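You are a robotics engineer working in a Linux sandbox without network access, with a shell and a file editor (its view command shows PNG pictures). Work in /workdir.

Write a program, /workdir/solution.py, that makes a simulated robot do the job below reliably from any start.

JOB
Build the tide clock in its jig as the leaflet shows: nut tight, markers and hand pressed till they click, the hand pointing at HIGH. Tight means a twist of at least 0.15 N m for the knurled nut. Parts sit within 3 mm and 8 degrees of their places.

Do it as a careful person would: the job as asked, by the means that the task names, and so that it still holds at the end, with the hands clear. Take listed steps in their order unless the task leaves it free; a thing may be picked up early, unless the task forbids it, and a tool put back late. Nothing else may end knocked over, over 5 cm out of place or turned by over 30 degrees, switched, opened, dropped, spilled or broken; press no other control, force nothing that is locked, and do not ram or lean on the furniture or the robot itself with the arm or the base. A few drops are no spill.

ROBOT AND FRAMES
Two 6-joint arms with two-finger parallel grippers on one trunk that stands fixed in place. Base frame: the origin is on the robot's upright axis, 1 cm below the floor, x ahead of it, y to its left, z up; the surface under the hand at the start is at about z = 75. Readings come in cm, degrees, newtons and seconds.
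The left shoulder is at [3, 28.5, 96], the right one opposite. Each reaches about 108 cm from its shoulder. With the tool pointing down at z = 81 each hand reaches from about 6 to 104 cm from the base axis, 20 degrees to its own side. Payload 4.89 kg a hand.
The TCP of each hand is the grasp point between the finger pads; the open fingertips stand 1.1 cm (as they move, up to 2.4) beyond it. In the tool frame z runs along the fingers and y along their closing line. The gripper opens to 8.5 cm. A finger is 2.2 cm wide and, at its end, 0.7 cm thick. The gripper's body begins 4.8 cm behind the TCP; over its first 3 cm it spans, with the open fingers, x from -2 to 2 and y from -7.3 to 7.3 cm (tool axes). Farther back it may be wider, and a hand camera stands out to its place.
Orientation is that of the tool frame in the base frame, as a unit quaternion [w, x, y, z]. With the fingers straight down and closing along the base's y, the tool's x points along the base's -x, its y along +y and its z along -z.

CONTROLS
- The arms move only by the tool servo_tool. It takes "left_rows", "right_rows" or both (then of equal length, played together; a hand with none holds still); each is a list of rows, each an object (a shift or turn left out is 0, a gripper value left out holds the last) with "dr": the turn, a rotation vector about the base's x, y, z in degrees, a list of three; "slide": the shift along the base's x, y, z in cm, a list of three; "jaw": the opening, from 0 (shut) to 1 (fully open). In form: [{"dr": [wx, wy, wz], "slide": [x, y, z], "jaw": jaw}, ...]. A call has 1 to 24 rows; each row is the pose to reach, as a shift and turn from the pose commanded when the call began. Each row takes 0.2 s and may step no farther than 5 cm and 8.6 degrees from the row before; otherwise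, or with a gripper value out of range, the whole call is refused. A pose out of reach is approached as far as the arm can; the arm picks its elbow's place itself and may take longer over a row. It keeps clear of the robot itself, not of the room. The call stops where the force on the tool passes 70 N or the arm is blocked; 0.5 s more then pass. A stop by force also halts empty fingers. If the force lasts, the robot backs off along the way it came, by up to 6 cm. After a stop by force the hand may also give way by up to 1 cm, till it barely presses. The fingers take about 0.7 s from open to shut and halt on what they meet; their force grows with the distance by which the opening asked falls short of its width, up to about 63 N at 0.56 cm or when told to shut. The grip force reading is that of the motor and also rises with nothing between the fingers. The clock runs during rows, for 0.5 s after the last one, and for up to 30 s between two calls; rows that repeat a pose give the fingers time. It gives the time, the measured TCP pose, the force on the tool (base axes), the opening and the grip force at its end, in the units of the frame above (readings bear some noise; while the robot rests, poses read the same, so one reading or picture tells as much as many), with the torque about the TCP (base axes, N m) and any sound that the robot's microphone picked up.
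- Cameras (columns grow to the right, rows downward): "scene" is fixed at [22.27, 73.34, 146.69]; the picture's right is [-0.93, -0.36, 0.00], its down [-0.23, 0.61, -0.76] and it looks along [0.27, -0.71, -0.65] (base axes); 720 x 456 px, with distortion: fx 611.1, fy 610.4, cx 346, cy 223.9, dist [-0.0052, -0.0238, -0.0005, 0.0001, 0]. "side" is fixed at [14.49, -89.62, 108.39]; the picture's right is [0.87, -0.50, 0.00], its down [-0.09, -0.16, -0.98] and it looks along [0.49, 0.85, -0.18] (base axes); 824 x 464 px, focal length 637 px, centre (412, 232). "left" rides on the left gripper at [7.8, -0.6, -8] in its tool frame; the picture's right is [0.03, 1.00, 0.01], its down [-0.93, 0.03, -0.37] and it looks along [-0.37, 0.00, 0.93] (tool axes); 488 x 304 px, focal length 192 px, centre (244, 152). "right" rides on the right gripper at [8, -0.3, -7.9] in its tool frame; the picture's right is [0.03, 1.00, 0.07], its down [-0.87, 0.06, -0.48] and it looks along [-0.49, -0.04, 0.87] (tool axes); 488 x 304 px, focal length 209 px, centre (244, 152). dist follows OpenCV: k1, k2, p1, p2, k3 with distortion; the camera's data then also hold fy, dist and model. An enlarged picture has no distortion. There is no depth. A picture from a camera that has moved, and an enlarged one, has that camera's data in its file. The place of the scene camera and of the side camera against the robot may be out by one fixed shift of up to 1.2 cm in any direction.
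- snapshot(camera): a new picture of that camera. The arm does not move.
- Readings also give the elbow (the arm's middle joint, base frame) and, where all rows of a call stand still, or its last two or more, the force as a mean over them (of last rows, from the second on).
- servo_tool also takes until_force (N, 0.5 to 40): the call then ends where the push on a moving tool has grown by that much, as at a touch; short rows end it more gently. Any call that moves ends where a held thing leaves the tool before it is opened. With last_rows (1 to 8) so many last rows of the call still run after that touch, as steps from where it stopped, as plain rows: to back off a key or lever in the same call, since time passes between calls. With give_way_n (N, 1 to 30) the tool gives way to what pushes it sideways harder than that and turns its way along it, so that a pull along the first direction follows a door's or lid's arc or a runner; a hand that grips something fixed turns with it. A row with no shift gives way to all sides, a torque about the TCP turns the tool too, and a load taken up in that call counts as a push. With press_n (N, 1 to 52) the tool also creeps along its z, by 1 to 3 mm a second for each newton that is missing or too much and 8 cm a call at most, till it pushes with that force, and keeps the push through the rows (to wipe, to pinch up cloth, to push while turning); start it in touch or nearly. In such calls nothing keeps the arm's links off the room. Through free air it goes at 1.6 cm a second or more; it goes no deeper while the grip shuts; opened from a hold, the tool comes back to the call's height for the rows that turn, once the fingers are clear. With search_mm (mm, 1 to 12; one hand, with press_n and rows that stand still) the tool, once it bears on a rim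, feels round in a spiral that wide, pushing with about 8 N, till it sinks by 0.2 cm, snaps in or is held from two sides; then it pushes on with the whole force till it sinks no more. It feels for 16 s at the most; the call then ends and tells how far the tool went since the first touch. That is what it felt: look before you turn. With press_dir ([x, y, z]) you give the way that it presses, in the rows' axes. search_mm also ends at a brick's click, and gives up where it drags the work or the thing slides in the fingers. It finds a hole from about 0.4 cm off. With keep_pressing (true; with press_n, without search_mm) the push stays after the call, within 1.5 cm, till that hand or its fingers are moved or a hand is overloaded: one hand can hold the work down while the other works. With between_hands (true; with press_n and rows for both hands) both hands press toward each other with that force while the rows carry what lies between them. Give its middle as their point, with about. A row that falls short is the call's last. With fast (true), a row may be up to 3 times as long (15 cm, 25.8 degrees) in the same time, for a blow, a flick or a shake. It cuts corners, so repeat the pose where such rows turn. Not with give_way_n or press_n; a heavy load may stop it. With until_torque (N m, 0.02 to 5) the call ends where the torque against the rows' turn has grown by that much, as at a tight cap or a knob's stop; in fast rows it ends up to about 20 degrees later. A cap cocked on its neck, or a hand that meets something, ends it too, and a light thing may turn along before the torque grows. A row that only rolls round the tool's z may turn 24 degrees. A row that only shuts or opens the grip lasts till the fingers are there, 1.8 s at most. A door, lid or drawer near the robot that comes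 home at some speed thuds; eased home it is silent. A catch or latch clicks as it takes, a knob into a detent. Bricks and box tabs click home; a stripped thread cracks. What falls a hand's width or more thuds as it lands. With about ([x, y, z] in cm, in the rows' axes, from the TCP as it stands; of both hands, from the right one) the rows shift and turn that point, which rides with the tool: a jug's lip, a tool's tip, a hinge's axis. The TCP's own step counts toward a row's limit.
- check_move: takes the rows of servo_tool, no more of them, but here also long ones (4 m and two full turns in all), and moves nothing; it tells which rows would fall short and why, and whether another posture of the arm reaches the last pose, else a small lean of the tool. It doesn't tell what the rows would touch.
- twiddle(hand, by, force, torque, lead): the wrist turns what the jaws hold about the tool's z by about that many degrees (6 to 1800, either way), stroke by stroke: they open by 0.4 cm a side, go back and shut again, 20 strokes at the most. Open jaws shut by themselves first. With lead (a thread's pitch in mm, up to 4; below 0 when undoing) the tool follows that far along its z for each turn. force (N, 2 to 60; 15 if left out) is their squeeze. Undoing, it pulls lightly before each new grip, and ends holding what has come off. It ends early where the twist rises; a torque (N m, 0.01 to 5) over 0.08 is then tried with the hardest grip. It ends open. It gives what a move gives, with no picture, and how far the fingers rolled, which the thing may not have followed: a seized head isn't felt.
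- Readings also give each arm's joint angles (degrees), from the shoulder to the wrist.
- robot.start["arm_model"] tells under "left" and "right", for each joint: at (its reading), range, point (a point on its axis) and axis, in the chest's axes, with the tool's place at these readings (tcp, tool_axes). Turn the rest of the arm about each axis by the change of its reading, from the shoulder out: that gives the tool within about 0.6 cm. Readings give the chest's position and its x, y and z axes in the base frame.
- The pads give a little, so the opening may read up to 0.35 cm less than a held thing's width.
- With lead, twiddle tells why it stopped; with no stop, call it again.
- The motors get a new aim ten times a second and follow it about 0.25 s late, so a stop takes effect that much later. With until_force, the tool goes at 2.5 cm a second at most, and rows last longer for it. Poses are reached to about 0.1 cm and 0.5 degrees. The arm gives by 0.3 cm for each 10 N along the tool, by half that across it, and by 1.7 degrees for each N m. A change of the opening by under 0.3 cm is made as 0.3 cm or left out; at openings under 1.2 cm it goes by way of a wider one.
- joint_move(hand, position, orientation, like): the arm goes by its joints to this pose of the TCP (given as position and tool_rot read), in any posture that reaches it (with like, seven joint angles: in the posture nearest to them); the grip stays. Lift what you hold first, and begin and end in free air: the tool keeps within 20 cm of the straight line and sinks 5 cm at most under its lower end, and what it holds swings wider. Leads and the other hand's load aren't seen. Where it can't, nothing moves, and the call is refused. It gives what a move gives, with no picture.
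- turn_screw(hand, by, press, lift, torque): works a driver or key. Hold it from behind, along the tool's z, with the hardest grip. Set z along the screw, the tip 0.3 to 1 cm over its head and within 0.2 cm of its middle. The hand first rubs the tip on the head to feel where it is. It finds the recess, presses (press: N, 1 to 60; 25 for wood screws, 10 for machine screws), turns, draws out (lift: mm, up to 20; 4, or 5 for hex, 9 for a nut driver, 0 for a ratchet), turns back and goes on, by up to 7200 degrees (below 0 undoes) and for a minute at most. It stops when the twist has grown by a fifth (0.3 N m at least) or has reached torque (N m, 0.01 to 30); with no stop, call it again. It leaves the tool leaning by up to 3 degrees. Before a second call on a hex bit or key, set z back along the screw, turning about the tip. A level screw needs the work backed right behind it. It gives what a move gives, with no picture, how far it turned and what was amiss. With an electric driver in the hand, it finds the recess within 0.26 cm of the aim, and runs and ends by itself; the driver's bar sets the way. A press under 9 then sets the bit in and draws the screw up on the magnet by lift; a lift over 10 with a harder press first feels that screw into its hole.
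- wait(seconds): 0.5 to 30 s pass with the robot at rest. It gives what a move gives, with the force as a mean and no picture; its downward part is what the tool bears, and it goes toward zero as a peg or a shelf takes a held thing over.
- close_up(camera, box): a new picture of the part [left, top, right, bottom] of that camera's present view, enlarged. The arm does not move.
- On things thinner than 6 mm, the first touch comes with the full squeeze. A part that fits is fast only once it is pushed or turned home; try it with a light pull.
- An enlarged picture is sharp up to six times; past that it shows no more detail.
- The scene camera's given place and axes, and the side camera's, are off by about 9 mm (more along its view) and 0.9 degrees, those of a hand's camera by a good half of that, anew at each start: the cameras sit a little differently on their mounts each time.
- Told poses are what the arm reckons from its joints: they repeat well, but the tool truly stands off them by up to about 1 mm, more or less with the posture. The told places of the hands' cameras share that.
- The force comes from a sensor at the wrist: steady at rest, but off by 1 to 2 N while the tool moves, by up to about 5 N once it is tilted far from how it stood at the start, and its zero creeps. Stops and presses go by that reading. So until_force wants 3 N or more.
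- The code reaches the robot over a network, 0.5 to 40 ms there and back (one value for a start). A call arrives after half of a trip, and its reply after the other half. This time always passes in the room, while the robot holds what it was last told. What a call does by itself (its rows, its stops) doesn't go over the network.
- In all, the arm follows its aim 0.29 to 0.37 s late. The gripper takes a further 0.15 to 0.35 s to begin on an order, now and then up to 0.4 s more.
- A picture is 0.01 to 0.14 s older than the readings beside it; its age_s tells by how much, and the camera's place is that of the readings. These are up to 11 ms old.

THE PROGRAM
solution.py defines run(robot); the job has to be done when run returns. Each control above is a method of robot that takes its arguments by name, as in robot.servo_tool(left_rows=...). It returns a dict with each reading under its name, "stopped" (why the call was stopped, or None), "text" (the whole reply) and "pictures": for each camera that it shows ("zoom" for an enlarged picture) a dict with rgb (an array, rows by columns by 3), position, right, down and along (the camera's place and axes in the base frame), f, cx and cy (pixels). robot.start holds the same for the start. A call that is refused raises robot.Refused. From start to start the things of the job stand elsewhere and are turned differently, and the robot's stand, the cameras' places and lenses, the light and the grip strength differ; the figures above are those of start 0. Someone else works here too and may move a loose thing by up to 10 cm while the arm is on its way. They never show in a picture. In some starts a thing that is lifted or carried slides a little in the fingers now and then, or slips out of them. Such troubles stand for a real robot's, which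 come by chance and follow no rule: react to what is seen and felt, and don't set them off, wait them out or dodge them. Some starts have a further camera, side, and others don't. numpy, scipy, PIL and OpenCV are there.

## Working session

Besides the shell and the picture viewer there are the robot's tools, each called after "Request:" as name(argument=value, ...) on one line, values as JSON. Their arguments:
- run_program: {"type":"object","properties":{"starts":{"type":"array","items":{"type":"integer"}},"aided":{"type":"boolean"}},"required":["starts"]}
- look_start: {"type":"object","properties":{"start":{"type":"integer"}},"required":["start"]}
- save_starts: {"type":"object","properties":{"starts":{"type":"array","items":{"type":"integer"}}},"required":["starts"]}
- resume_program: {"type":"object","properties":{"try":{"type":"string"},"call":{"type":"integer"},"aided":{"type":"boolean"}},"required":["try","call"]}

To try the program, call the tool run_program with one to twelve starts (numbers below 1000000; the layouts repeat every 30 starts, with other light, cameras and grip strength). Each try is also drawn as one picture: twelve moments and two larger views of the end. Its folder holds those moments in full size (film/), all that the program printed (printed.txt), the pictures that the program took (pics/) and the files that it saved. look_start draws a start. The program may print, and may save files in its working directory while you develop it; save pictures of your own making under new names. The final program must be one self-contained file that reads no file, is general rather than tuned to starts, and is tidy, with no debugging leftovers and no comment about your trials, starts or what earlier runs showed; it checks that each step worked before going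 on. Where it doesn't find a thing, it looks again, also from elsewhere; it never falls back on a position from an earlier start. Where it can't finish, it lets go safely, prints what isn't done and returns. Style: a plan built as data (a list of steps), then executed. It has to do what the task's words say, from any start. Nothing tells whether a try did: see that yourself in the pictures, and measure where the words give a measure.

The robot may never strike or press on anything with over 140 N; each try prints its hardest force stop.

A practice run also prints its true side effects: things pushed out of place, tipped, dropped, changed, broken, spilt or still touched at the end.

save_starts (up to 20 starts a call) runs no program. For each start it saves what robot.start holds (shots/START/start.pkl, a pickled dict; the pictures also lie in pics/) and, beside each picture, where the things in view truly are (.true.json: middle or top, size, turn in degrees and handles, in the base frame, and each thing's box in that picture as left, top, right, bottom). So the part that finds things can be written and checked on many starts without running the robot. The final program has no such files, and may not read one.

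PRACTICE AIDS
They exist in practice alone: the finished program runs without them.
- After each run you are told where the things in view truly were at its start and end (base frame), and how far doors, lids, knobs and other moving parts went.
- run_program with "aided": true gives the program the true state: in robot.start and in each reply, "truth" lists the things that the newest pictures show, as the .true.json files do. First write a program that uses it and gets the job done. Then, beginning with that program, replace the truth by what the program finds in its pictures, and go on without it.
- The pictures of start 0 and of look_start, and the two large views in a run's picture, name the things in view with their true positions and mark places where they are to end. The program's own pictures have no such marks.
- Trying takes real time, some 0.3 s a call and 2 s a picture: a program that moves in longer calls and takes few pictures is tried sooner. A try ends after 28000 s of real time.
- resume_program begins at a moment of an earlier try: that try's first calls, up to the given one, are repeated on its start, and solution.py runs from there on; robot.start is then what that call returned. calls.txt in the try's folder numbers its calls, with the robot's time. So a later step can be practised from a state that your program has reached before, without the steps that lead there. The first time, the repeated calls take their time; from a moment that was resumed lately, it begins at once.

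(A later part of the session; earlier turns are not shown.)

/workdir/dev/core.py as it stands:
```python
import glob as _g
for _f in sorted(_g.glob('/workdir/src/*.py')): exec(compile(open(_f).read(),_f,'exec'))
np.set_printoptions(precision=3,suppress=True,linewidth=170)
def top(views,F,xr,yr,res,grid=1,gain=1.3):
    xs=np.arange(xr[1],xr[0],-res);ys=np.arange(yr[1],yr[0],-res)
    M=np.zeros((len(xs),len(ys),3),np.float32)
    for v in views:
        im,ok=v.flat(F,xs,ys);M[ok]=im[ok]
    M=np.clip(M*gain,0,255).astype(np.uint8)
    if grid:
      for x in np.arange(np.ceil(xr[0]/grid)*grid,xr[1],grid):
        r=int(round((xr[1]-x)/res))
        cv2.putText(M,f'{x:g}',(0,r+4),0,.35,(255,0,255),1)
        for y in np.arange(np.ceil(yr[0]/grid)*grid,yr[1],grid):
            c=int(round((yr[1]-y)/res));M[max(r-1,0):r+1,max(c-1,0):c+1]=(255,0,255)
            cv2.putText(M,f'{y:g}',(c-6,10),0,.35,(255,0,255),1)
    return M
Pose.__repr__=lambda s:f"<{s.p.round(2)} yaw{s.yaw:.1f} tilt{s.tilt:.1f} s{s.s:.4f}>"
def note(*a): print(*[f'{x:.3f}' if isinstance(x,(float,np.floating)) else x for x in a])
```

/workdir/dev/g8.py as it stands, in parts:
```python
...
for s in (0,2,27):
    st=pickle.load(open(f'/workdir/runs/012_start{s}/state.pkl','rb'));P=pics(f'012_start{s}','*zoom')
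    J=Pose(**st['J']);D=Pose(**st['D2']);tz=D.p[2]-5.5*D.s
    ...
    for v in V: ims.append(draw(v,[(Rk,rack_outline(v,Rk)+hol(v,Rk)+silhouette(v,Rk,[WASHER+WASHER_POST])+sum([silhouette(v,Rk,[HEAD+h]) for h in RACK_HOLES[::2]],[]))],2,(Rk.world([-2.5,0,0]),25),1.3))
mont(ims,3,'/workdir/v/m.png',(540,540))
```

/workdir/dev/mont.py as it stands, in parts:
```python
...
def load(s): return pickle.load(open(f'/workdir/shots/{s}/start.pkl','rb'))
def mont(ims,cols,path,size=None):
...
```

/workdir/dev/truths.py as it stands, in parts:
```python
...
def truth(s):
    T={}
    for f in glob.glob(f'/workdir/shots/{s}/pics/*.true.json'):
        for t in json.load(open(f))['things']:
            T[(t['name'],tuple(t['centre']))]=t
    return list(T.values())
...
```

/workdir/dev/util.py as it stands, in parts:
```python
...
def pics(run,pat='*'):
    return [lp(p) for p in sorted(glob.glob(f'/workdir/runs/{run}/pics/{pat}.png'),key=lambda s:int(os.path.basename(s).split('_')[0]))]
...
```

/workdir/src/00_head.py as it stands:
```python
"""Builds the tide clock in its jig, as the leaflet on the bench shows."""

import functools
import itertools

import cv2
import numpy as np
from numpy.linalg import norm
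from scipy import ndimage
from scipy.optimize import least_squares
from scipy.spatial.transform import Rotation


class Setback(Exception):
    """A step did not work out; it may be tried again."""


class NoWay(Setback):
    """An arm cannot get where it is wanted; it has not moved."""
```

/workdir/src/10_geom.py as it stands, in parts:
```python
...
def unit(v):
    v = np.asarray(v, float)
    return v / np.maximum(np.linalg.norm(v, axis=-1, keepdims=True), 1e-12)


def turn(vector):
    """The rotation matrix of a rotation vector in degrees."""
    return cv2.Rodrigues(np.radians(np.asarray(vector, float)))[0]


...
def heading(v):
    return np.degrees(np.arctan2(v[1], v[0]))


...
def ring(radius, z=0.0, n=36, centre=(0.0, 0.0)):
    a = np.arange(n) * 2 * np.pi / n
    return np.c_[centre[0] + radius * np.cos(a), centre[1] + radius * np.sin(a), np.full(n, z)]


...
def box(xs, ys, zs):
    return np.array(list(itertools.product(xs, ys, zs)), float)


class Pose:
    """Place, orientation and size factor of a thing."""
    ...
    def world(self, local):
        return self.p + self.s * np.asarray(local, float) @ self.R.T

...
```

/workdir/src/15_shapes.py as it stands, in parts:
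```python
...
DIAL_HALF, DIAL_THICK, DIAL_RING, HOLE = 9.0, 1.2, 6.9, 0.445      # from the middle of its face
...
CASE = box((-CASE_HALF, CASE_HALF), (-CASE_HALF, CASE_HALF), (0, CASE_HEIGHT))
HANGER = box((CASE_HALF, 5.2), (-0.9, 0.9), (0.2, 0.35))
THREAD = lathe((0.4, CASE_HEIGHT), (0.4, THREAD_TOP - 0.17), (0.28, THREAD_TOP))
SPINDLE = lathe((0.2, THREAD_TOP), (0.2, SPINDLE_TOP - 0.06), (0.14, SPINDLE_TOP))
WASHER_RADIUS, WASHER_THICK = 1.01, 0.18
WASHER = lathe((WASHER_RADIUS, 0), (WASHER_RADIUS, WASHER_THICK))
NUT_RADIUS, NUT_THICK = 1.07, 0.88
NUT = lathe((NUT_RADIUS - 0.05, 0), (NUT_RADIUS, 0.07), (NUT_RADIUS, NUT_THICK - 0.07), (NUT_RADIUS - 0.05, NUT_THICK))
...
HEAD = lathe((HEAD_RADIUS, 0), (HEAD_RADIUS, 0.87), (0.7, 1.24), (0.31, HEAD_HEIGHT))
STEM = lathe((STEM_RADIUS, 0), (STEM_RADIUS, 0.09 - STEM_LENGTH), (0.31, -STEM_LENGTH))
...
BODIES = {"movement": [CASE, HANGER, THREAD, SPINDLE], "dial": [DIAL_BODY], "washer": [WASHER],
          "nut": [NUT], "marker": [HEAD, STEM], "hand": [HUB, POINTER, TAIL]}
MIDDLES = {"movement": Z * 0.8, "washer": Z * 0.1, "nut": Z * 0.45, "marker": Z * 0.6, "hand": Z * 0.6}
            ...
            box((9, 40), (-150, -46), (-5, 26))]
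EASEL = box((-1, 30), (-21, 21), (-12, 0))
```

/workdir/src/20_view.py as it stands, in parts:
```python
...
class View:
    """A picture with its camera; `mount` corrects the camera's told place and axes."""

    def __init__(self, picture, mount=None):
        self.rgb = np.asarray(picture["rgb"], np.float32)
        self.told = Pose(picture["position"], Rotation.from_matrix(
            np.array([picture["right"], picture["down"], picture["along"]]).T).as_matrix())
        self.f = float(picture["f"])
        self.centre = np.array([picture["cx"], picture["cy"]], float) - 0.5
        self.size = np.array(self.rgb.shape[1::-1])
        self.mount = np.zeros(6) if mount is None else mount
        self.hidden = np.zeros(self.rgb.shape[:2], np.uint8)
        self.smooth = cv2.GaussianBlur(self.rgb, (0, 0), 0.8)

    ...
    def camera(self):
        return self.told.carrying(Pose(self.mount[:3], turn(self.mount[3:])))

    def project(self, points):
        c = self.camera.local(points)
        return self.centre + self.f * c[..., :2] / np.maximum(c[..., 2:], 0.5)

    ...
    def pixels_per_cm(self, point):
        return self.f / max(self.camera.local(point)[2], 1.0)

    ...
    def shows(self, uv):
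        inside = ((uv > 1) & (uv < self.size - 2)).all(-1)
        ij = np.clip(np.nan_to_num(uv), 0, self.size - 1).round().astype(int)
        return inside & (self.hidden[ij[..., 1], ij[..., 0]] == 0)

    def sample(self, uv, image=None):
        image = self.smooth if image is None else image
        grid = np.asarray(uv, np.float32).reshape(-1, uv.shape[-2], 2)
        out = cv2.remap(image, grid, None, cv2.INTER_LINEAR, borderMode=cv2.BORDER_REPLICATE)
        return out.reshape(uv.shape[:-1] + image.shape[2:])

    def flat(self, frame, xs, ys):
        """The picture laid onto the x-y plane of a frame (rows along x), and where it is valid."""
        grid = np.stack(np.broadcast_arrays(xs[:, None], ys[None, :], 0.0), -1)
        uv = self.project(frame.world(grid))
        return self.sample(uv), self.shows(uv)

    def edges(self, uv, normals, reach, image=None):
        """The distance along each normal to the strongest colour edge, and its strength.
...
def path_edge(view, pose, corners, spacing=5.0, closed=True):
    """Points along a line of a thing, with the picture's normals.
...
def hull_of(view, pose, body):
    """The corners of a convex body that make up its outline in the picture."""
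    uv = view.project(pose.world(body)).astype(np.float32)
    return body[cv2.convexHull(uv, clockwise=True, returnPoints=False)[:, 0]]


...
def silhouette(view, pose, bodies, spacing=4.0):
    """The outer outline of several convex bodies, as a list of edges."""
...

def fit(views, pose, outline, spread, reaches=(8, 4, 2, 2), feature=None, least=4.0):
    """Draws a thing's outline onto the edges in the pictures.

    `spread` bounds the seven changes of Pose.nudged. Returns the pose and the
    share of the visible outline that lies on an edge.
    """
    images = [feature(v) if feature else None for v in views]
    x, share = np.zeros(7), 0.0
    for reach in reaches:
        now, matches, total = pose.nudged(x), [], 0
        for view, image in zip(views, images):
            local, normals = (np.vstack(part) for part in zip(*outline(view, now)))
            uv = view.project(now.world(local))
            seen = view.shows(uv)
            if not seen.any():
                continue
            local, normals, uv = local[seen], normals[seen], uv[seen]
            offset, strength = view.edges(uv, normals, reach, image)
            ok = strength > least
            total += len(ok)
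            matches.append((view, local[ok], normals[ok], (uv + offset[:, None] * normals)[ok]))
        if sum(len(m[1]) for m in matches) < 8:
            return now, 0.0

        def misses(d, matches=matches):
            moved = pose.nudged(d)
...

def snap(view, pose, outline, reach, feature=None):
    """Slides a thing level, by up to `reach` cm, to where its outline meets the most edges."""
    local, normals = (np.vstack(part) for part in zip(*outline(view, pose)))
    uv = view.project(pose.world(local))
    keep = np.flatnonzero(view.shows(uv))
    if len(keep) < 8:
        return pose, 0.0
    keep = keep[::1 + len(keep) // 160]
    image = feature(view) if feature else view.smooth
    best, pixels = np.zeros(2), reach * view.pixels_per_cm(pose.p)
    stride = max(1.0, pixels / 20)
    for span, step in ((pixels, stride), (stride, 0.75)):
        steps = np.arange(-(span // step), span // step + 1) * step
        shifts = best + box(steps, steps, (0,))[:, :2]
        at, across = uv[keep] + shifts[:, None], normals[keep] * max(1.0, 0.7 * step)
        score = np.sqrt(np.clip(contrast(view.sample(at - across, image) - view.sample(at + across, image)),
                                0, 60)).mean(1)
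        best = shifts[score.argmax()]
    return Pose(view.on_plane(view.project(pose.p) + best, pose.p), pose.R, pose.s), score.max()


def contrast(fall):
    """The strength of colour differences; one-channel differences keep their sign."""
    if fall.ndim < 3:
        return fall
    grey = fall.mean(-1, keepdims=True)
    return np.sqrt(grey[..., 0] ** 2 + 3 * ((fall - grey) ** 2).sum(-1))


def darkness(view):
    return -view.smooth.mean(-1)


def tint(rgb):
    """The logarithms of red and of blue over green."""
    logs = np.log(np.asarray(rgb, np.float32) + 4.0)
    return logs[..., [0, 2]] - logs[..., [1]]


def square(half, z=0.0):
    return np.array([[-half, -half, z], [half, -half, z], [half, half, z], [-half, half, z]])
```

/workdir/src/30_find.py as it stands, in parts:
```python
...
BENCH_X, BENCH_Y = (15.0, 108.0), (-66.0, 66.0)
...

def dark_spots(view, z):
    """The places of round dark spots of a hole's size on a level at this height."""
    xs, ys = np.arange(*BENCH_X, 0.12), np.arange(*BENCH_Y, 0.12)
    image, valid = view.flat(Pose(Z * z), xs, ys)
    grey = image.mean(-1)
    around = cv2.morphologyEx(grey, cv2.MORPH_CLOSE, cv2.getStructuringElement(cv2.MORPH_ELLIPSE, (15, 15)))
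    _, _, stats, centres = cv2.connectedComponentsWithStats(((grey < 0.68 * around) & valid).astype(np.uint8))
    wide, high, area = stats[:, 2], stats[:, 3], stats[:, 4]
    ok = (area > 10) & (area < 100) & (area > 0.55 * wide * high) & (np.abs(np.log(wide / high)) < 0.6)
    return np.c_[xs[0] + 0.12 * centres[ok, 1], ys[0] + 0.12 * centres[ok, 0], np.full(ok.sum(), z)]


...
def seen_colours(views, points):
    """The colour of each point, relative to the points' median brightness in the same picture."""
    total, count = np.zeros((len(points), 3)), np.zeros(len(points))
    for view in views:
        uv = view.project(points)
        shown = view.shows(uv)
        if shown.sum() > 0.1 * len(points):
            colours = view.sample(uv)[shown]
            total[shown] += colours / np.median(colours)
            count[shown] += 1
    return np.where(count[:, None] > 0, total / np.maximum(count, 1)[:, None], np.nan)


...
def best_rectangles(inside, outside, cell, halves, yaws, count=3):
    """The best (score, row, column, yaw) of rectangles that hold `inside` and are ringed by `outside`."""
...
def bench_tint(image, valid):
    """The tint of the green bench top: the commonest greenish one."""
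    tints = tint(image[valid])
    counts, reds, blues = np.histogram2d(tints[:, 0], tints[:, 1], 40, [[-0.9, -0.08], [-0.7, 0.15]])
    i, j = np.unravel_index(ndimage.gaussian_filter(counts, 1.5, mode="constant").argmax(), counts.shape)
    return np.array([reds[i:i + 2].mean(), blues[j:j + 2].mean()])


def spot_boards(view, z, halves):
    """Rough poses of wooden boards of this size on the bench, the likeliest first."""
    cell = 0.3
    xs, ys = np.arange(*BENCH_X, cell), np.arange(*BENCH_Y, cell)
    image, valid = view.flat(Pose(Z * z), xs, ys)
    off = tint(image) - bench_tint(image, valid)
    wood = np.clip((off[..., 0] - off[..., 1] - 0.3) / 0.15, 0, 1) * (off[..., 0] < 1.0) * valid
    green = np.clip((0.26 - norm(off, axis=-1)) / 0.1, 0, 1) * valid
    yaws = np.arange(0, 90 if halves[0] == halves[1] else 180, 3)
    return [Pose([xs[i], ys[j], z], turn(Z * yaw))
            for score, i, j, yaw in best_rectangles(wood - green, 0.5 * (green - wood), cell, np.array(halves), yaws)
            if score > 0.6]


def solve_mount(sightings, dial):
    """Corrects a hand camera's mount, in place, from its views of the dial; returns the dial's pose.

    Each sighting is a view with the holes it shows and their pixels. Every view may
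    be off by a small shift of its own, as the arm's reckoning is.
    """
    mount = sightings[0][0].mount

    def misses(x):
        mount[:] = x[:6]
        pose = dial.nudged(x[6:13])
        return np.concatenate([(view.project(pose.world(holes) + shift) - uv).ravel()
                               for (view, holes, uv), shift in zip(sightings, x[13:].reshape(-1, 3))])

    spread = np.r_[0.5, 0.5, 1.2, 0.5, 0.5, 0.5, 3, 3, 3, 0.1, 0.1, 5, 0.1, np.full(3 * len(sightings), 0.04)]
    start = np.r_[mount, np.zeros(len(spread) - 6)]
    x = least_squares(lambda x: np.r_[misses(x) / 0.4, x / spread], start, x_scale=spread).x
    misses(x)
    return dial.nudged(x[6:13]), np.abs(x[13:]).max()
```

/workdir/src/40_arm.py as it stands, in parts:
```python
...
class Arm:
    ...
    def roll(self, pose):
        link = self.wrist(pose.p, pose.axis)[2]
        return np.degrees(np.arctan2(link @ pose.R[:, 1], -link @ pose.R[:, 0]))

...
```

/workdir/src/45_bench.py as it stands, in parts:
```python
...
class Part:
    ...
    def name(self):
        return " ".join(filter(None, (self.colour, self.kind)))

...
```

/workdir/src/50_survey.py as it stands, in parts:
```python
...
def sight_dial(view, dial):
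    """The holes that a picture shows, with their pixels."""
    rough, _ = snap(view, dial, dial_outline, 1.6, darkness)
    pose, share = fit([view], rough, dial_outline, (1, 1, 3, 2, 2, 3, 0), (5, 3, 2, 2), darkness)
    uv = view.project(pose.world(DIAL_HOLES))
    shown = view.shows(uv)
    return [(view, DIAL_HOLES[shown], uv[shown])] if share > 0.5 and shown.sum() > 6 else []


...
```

```bash
cd /workdir && python - <<'E'
s=open('src/15_shapes.py').read()
s=s.replace("EASEL = box((-1, 30), (-21, 21), (-12, 0))",'''
LEAFLET_LEAN = 60.0                                                 # from the middle of its foot, x up the sheet
EASEL = box((0, 31), (-21.2, 21.2), (-12, 0))
SHEET = np.array([[0.8, -21, 0], [30.8, -21, 0], [30.8, 21, 0], [0.8, 21, 0]])
PLAN_MIDDLE, PLAN_HALF, PLAN_RING = np.array([5.3, -12.6, 0]), 3.43, 2.2   # its view from above
ICONS = [box((18.15,), right + np.array([0, 2.75, 5.5]), (0,)) for right in (1.0, -9.1, -19.1)]  # of the marker steps

TINTS = {"blue marker": (-0.45, 0.68), "aqua marker": (-0.58, 0.02), "green marker": (-0.78, -0.58),
         "white marker": (0.0, 0.0), "brown marker": (0.6, -0.6), "washer": (0.0, 0.05), "nut": (0.35, -1.1),
         "hand": (1.35, -0.15)}''')
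open('src/15_shapes.py','w').write(s)

s=open('src/20_view.py').read()
s=s.replace('''    def project(self, points):''','''    @functools.cached_property
    def hues(self):
        """The picture with its colours stressed over its shading."""
        logs = np.log(self.smooth + 10.0)
        return 80.0 * (logs - 0.5 * logs.mean(-1, keepdims=True))

    @functools.cached_property
    def darkness(self):
        return -self.smooth.mean(-1)

    def reduced(self, factor):
        """The same view with fewer pixels."""
        size = self.size // factor
        rgb, hidden = (cv2.resize(image[:size[1] * factor, :size[0] * factor], size, interpolation=cv2.INTER_AREA)
                       for image in (self.rgb, self.hidden))
        cx, cy = (self.centre + 0.5) / factor
        view = View(dict(zip(("right", "down", "along"), self.told.R.T), position=self.told.p,
                         rgb=rgb, f=self.f / factor, cx=cx, cy=cy), self.mount, self.white)
        view.hidden = hidden
        return view

    def project(self, points):''')
s=s.replace('''    """A picture with its camera; `mount` corrects the camera's told place and axes."""

    def __init__(self, picture, mount=None):''','''    """A picture with its camera; `mount` corrects its told place and axes, `white` is its tint of grey."""

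    def __init__(self, picture, mount=None, white=0.0):''')
s=s.replace('''        self.mount = np.zeros(6) if mount is None else mount
''','''        self.mount, self.white = np.zeros(6) if mount is None else mount, white
''')
s=s.replace('''def fit(views, pose, outline, spread, reaches=(8, 4, 2, 2), feature=None, least=4.0):''','''def fit(views, pose, outline, spread, reaches=(8, 4, 2, 2), layer="smooth", least=4.0):''')
s=s.replace('''    images = [feature(v) if feature else None for v in views]
''','')
s=s.replace("for view, image in zip(views, images):","for view in views:").replace("view.edges(uv, normals, reach, image)","view.edges(uv, normals, reach, getattr(view, layer))")
s=s.replace("def snap(view, pose, outline, reach, feature=None):",'def snap(view, pose, outline, reach, layer="smooth"):')
s=s.replace("    image = feature(view) if feature else view.smooth\n","")
s=s.replace('''        at, across = uv[keep] + shifts[:, None], normals[keep] * max(1.0, 0.7 * step)
        score = np.sqrt(np.clip(contrast(view.sample(at - across, image) - view.sample(at + across, image)),
                                0, 60)).mean(1)
''','''        score = edginess(view, uv[keep] + shifts[:, None], normals[keep] * max(1.0, 0.7 * step), layer)
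''')
s=s.replace('''def contrast(fall):''','''def edginess(view, uv, across, layer):
    """How strongly the colour changes across each row of outline pixels."""
    image = getattr(view, layer)
    return np.sqrt(np.clip(contrast(view.sample(uv - across, image) - view.sample(uv + across, image)), 0, 60)).mean(1)


def evidence(views, pose, outline, layer):
    """How well the whole outline is borne out by the pictures."""
    scores = []
    for view in views:
        local, normals = (np.vstack(part) for part in zip(*outline(view, pose)))
        uv = view.project(pose.world(local))
        seen = view.shows(uv)
        scores.append(edginess(view, uv[None, seen], 1.2 * normals[seen], layer)[0] if seen.any() else 0.0)
    return np.mean(scores)


def contrast(fall):''')
s=s.replace('''def darkness(view):
    return -view.smooth.mean(-1)


''','')
open('src/20_view.py','w').write(s)

s=open('src/30_find.py').read()
a=s.index("def spot_boards");b=s.index("def solve_mount")
s=s[:a]+'''def spot_slabs(view, z, halves, wooden):
    """Rough poses of wooden or else black rectangles of this size on the bench, the likeliest first."""
    cell = 0.3
    xs, ys = np.arange(*BENCH_X, cell), np.arange(*BENCH_Y, cell)
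    image, valid = view.flat(Pose(Z * z), xs, ys)
    off, grey = tint(image) - bench_tint(image, valid), image.mean(-1)
    green = ramp(norm(off, axis=-1), 0.24, 0.14) * valid
    if wooden:
        alike = ramp(off[..., 0] - off[..., 1], 0.3, 0.45) * (off[..., 0] < 1.0) * valid
    else:
        alike = (1 - green) * ramp(grey / np.average(grey, weights=green + 1e-9), 1.3, 0.9) * valid
        alike *= ramp(norm(tint(image) - view.white, axis=-1), 0.45, 0.3)
    yaws = np.arange(0, 90 if halves[0] == halves[1] else 180, 3)
    found = best_rectangles(alike - green, 0.5 * (green - alike), cell, np.array(halves), yaws)
    return [Pose([xs[i], ys[j], z], turn(Z * yaw)) for score, i, j, yaw in found if score > 0.6]


def ramp(value, zero, one):
    return np.clip((value - zero) / (one - zero), 0, 1)


def quarter_turns(pose):
    return [Pose(pose.p, pose.R @ turn(Z * angle), pose.s) for angle in (0, 90, 180, 270)]


def locate(views, guesses, outline, reach, layer="smooth"):
    """The best fit of an upright thing from several guesses, and the share of its outline that is seen."""
    fits = [fit(views, snap(views[0], guess, outline, reach, layer)[0], outline,
                (2, 2, 1, 0, 0, 8, 0.004), (12, 6, 3, 2, 2), layer) for guess in guesses]
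    return max(fits, key=lambda found: evidence(views, found[0], outline, layer))


'''+s[b:]
s=s.replace('''def dark_spots''','''def plan_outline(view, pose):
    return [path_edge(view, pose, square(PLAN_HALF) + PLAN_MIDDLE, 2.0)]


def leaflet_outline(view, pose):
    return [path_edge(view, pose, SHEET[::-1], 6.0)] + plan_outline(view, pose)


def dark_spots''',1)
open('src/30_find.py','w').write(s)
s=open('src/50_survey.py').read().replace(', darkness)',', "darkness")');open('src/50_survey.py','w').write(s)
E
cat > src/35_parts.py <<'E'
# ---------------------------------------------------------------- finding the small parts

Spot = collections.namedtuple("Spot", "p tint strength")


def marker_outline(view, pose):
    head, stem = silhouette(view, pose, [HEAD, STEM], 3.0)
    if pose.local(view.camera.p)[2] < 0:
        stem = path_edge(view, pose, hull_of(view, pose, STEM), 3.0)
    return [head, stem]


def head_outline(view, pose):
    return silhouette(view, pose, [HEAD], 3.0)


def nut_outline(view, pose):
    top = NUT_THICK * (pose.local(view.camera.p)[2] > 0)
    return silhouette(view, pose, [NUT], 3.0) + [path_edge(view, pose, ring(HOLE, top), 3.0)]


def washer_outline(view, pose):
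    return silhouette(view, pose, [WASHER], 3.0) + [path_edge(view, pose, ring(HOLE, WASHER_THICK), 5.0)]


def hand_outline(view, pose):
    return silhouette(view, pose, BODIES["hand"], 3.0)


def movement_outline(view, pose):
    return silhouette(view, pose, [CASE, HANGER, THREAD])[:2] + silhouette(view, pose, [THREAD, SPINDLE])


OUTLINES = {"marker": marker_outline, "nut": nut_outline, "washer": washer_outline, "hand": hand_outline,
            "movement": movement_outline}


def disc_mean(image, radius):
    disc = cv2.getStructuringElement(cv2.MORPH_ELLIPSE, (2 * radius + 1, 2 * radius + 1))
    return cv2.filter2D(image, -1, disc / disc.sum())


def spots_in(view, middle, half):
    """The patches of a small part's size that differ from their surroundings, on the level of a point."""
    cell = 0.1
    steps = np.arange(-half - 1.8, half + 1.8, cell)
    image, valid = view.flat(Pose(middle), steps, steps)
    core, rim = (np.dstack([tint(mean) - view.white, 0.3 * np.log(mean.mean(-1) + 4)])
                 for mean in (disc_mean(image, 6), disc_mean(image, 2)))
    gaps = [norm(core - np.roll(rim, shift, (0, 1)), axis=-1) for shift in ring(15, 0, 12)[:, :2].round().astype(int)]
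    strength = cv2.GaussianBlur(np.sort(gaps, 0)[1:5].mean(0), (0, 0), 2.5)
    inner = ndimage.minimum_filter(valid, 21) & (np.abs(steps) < half) & (np.abs(steps) < half)[:, None]
    peaks = np.argwhere((strength == ndimage.maximum_filter(strength, 19)) & (strength > 0.14) & inner)
    return [Spot(middle + [steps[i], steps[j], 0], core[i, j, :2], strength[i, j]) for i, j in peaks]


def unlikeness(shade, name):
    """How far a tint is from that of a part; strong colours vary more, and mostly in depth."""
    usual = np.array(TINTS[name])
    off = shade - usual
    deeper = off @ unit(usual)
    return norm(off - (0.6 if deeper > 0 else 0.2) * deeper * unit(usual)) / (0.17 + 0.2 * norm(usual))


def marker_colour(shade):
    return min((name for name in TINTS if "marker" in name), key=lambda name: unlikeness(shade, name)).split()[0]


def tint_at(view, points):
    return tint(view.sample(view.project(points)).mean(0)) - view.white


def meeting_point(views, points):
    """Where the lines from the cameras through these points come closest."""
    rays = [unit(point - view.camera.p) for view, point in zip(views, points)]
    across = [1.001 * np.eye(3) - np.outer(ray, ray) for ray in rays]
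    return np.linalg.solve(sum(across), sum(a @ point for a, point in zip(across, points)))


def postures(kind, view, middle):
    """The ways in which a part may be lying."""
    if kind == "hand":
        ways = ring(1.0, 0.0, 180)
        shades = [tint_at(view, middle - 0.4 * Z + np.linspace(2.2, 4.6, 12)[:, None] * way) for way in ways]
        yaw = heading(ways[np.argmax([shade @ [1.0, 0.3] for shade in shades])])
        return [turn(Z * yaw) @ turn(X * roll) for roll in range(0, 360, 45)]
    tilts = {"marker": (65, 90, 120, 180), "nut": (0, 90), "washer": (0,)}[kind]
    return [turn(Z * yaw) @ turn(Y * tilt) for tilt in tilts for yaw in range(0, 360, 30 if tilt % 180 else 360)]


def make_out(views, name, near, scale):
    """The pose of the named part near a point, from close views, or None if it is not there."""
    kind, points = name.split()[-1], []
    for view in views:
        spots = [spot for spot in spots_in(view, near, 1.6) if unlikeness(spot.tint, name) < 1.3
                 and (kind != "marker" or name.startswith(marker_colour(spot.tint)))]
        if not spots:
            return None
        points.append(min(spots, key=lambda spot: norm(spot.p - near) - 3 * spot.strength).p)
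    middle, outline = meeting_point(views, points), OUTLINES[kind]
    coarse = [view.reduced(max(1, round(view.pixels_per_cm(middle) / 20))) for view in views]
    guesses = [Pose(middle - scale * R @ MIDDLES[kind], R, scale) for R in postures(kind, views[0], middle)]
    spread = (0.3, 0.3, 0.3, 15, 15, 15, 0)
    poses = [fit(coarse, guess, outline, spread, (5, 3, 2), "hues")[0] for guess in guesses]
    pose = max(poses, key=lambda pose: evidence(coarse, pose, outline, "hues"))
    pose, share = fit(views, pose, outline, spread, (5, 3, 2), "hues")
    note("made out", name, pose, share, evidence(coarse, pose, outline, "hues"))
    return pose if share > 0.55 else None


E
cat > dev/g11.py <<'E'
from util import *
from core import *
from truths import truth
import pickle,time
ims=[]
for s in (0,2,27):
    st=pickle.load(open(f'/workdir/runs/012_start{s}/state.pkl','rb'));P=pics(f'012_start{s}','*zoom')
    J=Pose(**st['J']);D=Pose(**st['D2']);tz=D.p[2]-4.2-1.2*D.s
    white=tint_at(View(P[-5],st['R']),D.world(ring(5.8)))
    V=[View(p,st['R'],white) for p in P[-2:]]
    c=J.world([0,-24,0]);c[2]=tz+1.4
    for v in V:
        t=time.time();S=spots_in(v,c,25);im=cv2.resize(v.rgb.astype(np.uint8),None,fx=1.7,fy=1.7)
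        for sp in S:
            n=min(TINTS,key=lambda n:unlikeness(sp.tint,n));u=unlikeness(sp.tint,n);q=tuple((v.project(sp.p)*1.7).astype(int))
            cv2.circle(im,q,2,(255,0,255),-1);cv2.putText(im,f'{n[:4]} {u:.1f} {sp.strength:.2f}' if u<1.3 else 'x',(q[0]+8,q[1]),0,.4,(255,255,0))
        ims.append(im)
    for sp in S:
        n=min(TINTS,key=lambda n:unlikeness(sp.tint,n))
        if unlikeness(sp.tint,n)<1.3 and s==2:
            t=time.time();p=make_out(V,n,sp.p,D.s)
            if p: x=min(truth(s),key=lambda x:norm(x['centre']-p.p));print('    ',x['centre'],x['tilt'],x['yaw'],round(heading(p.axis)),round(time.time()-t,1))
mont(ims,2,'/workdir/v/m.png')
E
sed -i 's/^import functools/import collections\nimport functools/' src/00_head.py; cd dev && python g11.py
```

```text
made out hand <[ 41.39 -15.81  74.27] yaw56.8 tilt3.2 s1.0617> 0.937 7.418
     [47.8, -17.8, 75.4] 0 -155.0 124 0.2
made out washer <[ 44.88 -20.46  74.13] yaw8.6 tilt8.4 s1.0617> 0.169 1.921
made out aqua marker <[ 47.93 -18.32  75.51] yaw121.0 tilt53.4 s1.0617> 0.787 6.918
     [47.8, -17.8, 75.4] 0 -155.0 107 0.5
made out green marker <[ 48.11 -13.23  76.48] yaw174.9 tilt175.0 s1.0617> 0.691 6.103
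     [48.1, -13.2, 75.4] 0 -90.0 108 0.5
made out nut <[48.79 -8.66 75.15] yaw-88.9 tilt94.4 s1.0617> 0.535 4.864
made out brown marker <[48.7  -3.89 75.47] yaw-179.5 tilt177.2 s1.0617> 0.375 3.183
made out washer <[49.5  -1.11 75.72] yaw1.8 tilt16.0 s1.0617> 0.216 2.411
made out washer <[ 51.92 -21.02  75.06] yaw-6.3 tilt11.9 s1.0617> 0.164 1.968
made out brown marker <[ 52.64 -18.17  75.39] yaw178.5 tilt171.6 s1.0617> 0.306 2.890
made out white marker <[ 53.34 -13.82  75.62] yaw145.1 tilt56.9 s1.0617> 0.857 6.027
     [53.0, -13.6, 75.4] 0 -102.0 140 0.4
made out green marker <[53.77 -9.05 75.45] yaw129.9 tilt45.9 s1.0617> 0.872 7.042
     [53.3, -8.9, 75.4] 0 49.0 159 0.5
made out green marker <[53.91 -3.6  75.64] yaw-109.5 tilt67.9 s1.0617> 0.667 6.644
     [53.7, -4.2, 75.4] 0 128.0 -115 0.5
made out blue marker <[ 58.42 -13.94  75.59] yaw170.8 tilt62.9 s1.0617> 0.865 7.281
     [57.9, -13.9, 75.4] 0 -25.0 172 0.4
made out brown marker <[58.48 -4.55 75.48] yaw179.0 tilt153.8 s1.0617> 0.322 3.160
made out washer <[ 60.17 -10.27  75.62] yaw-1.5 tilt61.6 s1.0617> 0.722 5.973
     [57.9, -13.9, 75.4] 0 -25.0 -3 0.0
made out washer <[61.75 -5.58 74.19] yaw-3.3 tilt1.2 s1.0617> 0.391 2.856
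made out green marker <[ 63.37 -23.52  74.65] yaw-61.9 tilt90.5 s1.0617> 0.938 6.359
     [63.1, -23.7, 74.4] 90 12.0 -168 0.4
made out white marker <[64.32 -5.88 74.73] yaw-25.9 tilt92.9 s1.0617> 1.000 6.367
     [64.2, -5.9, 74.4] 90 -6.0 173 0.4
made out brown marker <[ 68.4  -14.13  75.15] yaw118.7 tilt111.7 s1.0617> 0.527 4.531
made out aqua marker <[ 68.85 -14.47  74.73] yaw6.0 tilt87.1 s1.0617> 0.958 6.746
     [69.0, -14.4, 74.4] 90 -94.0 90 0.5
```

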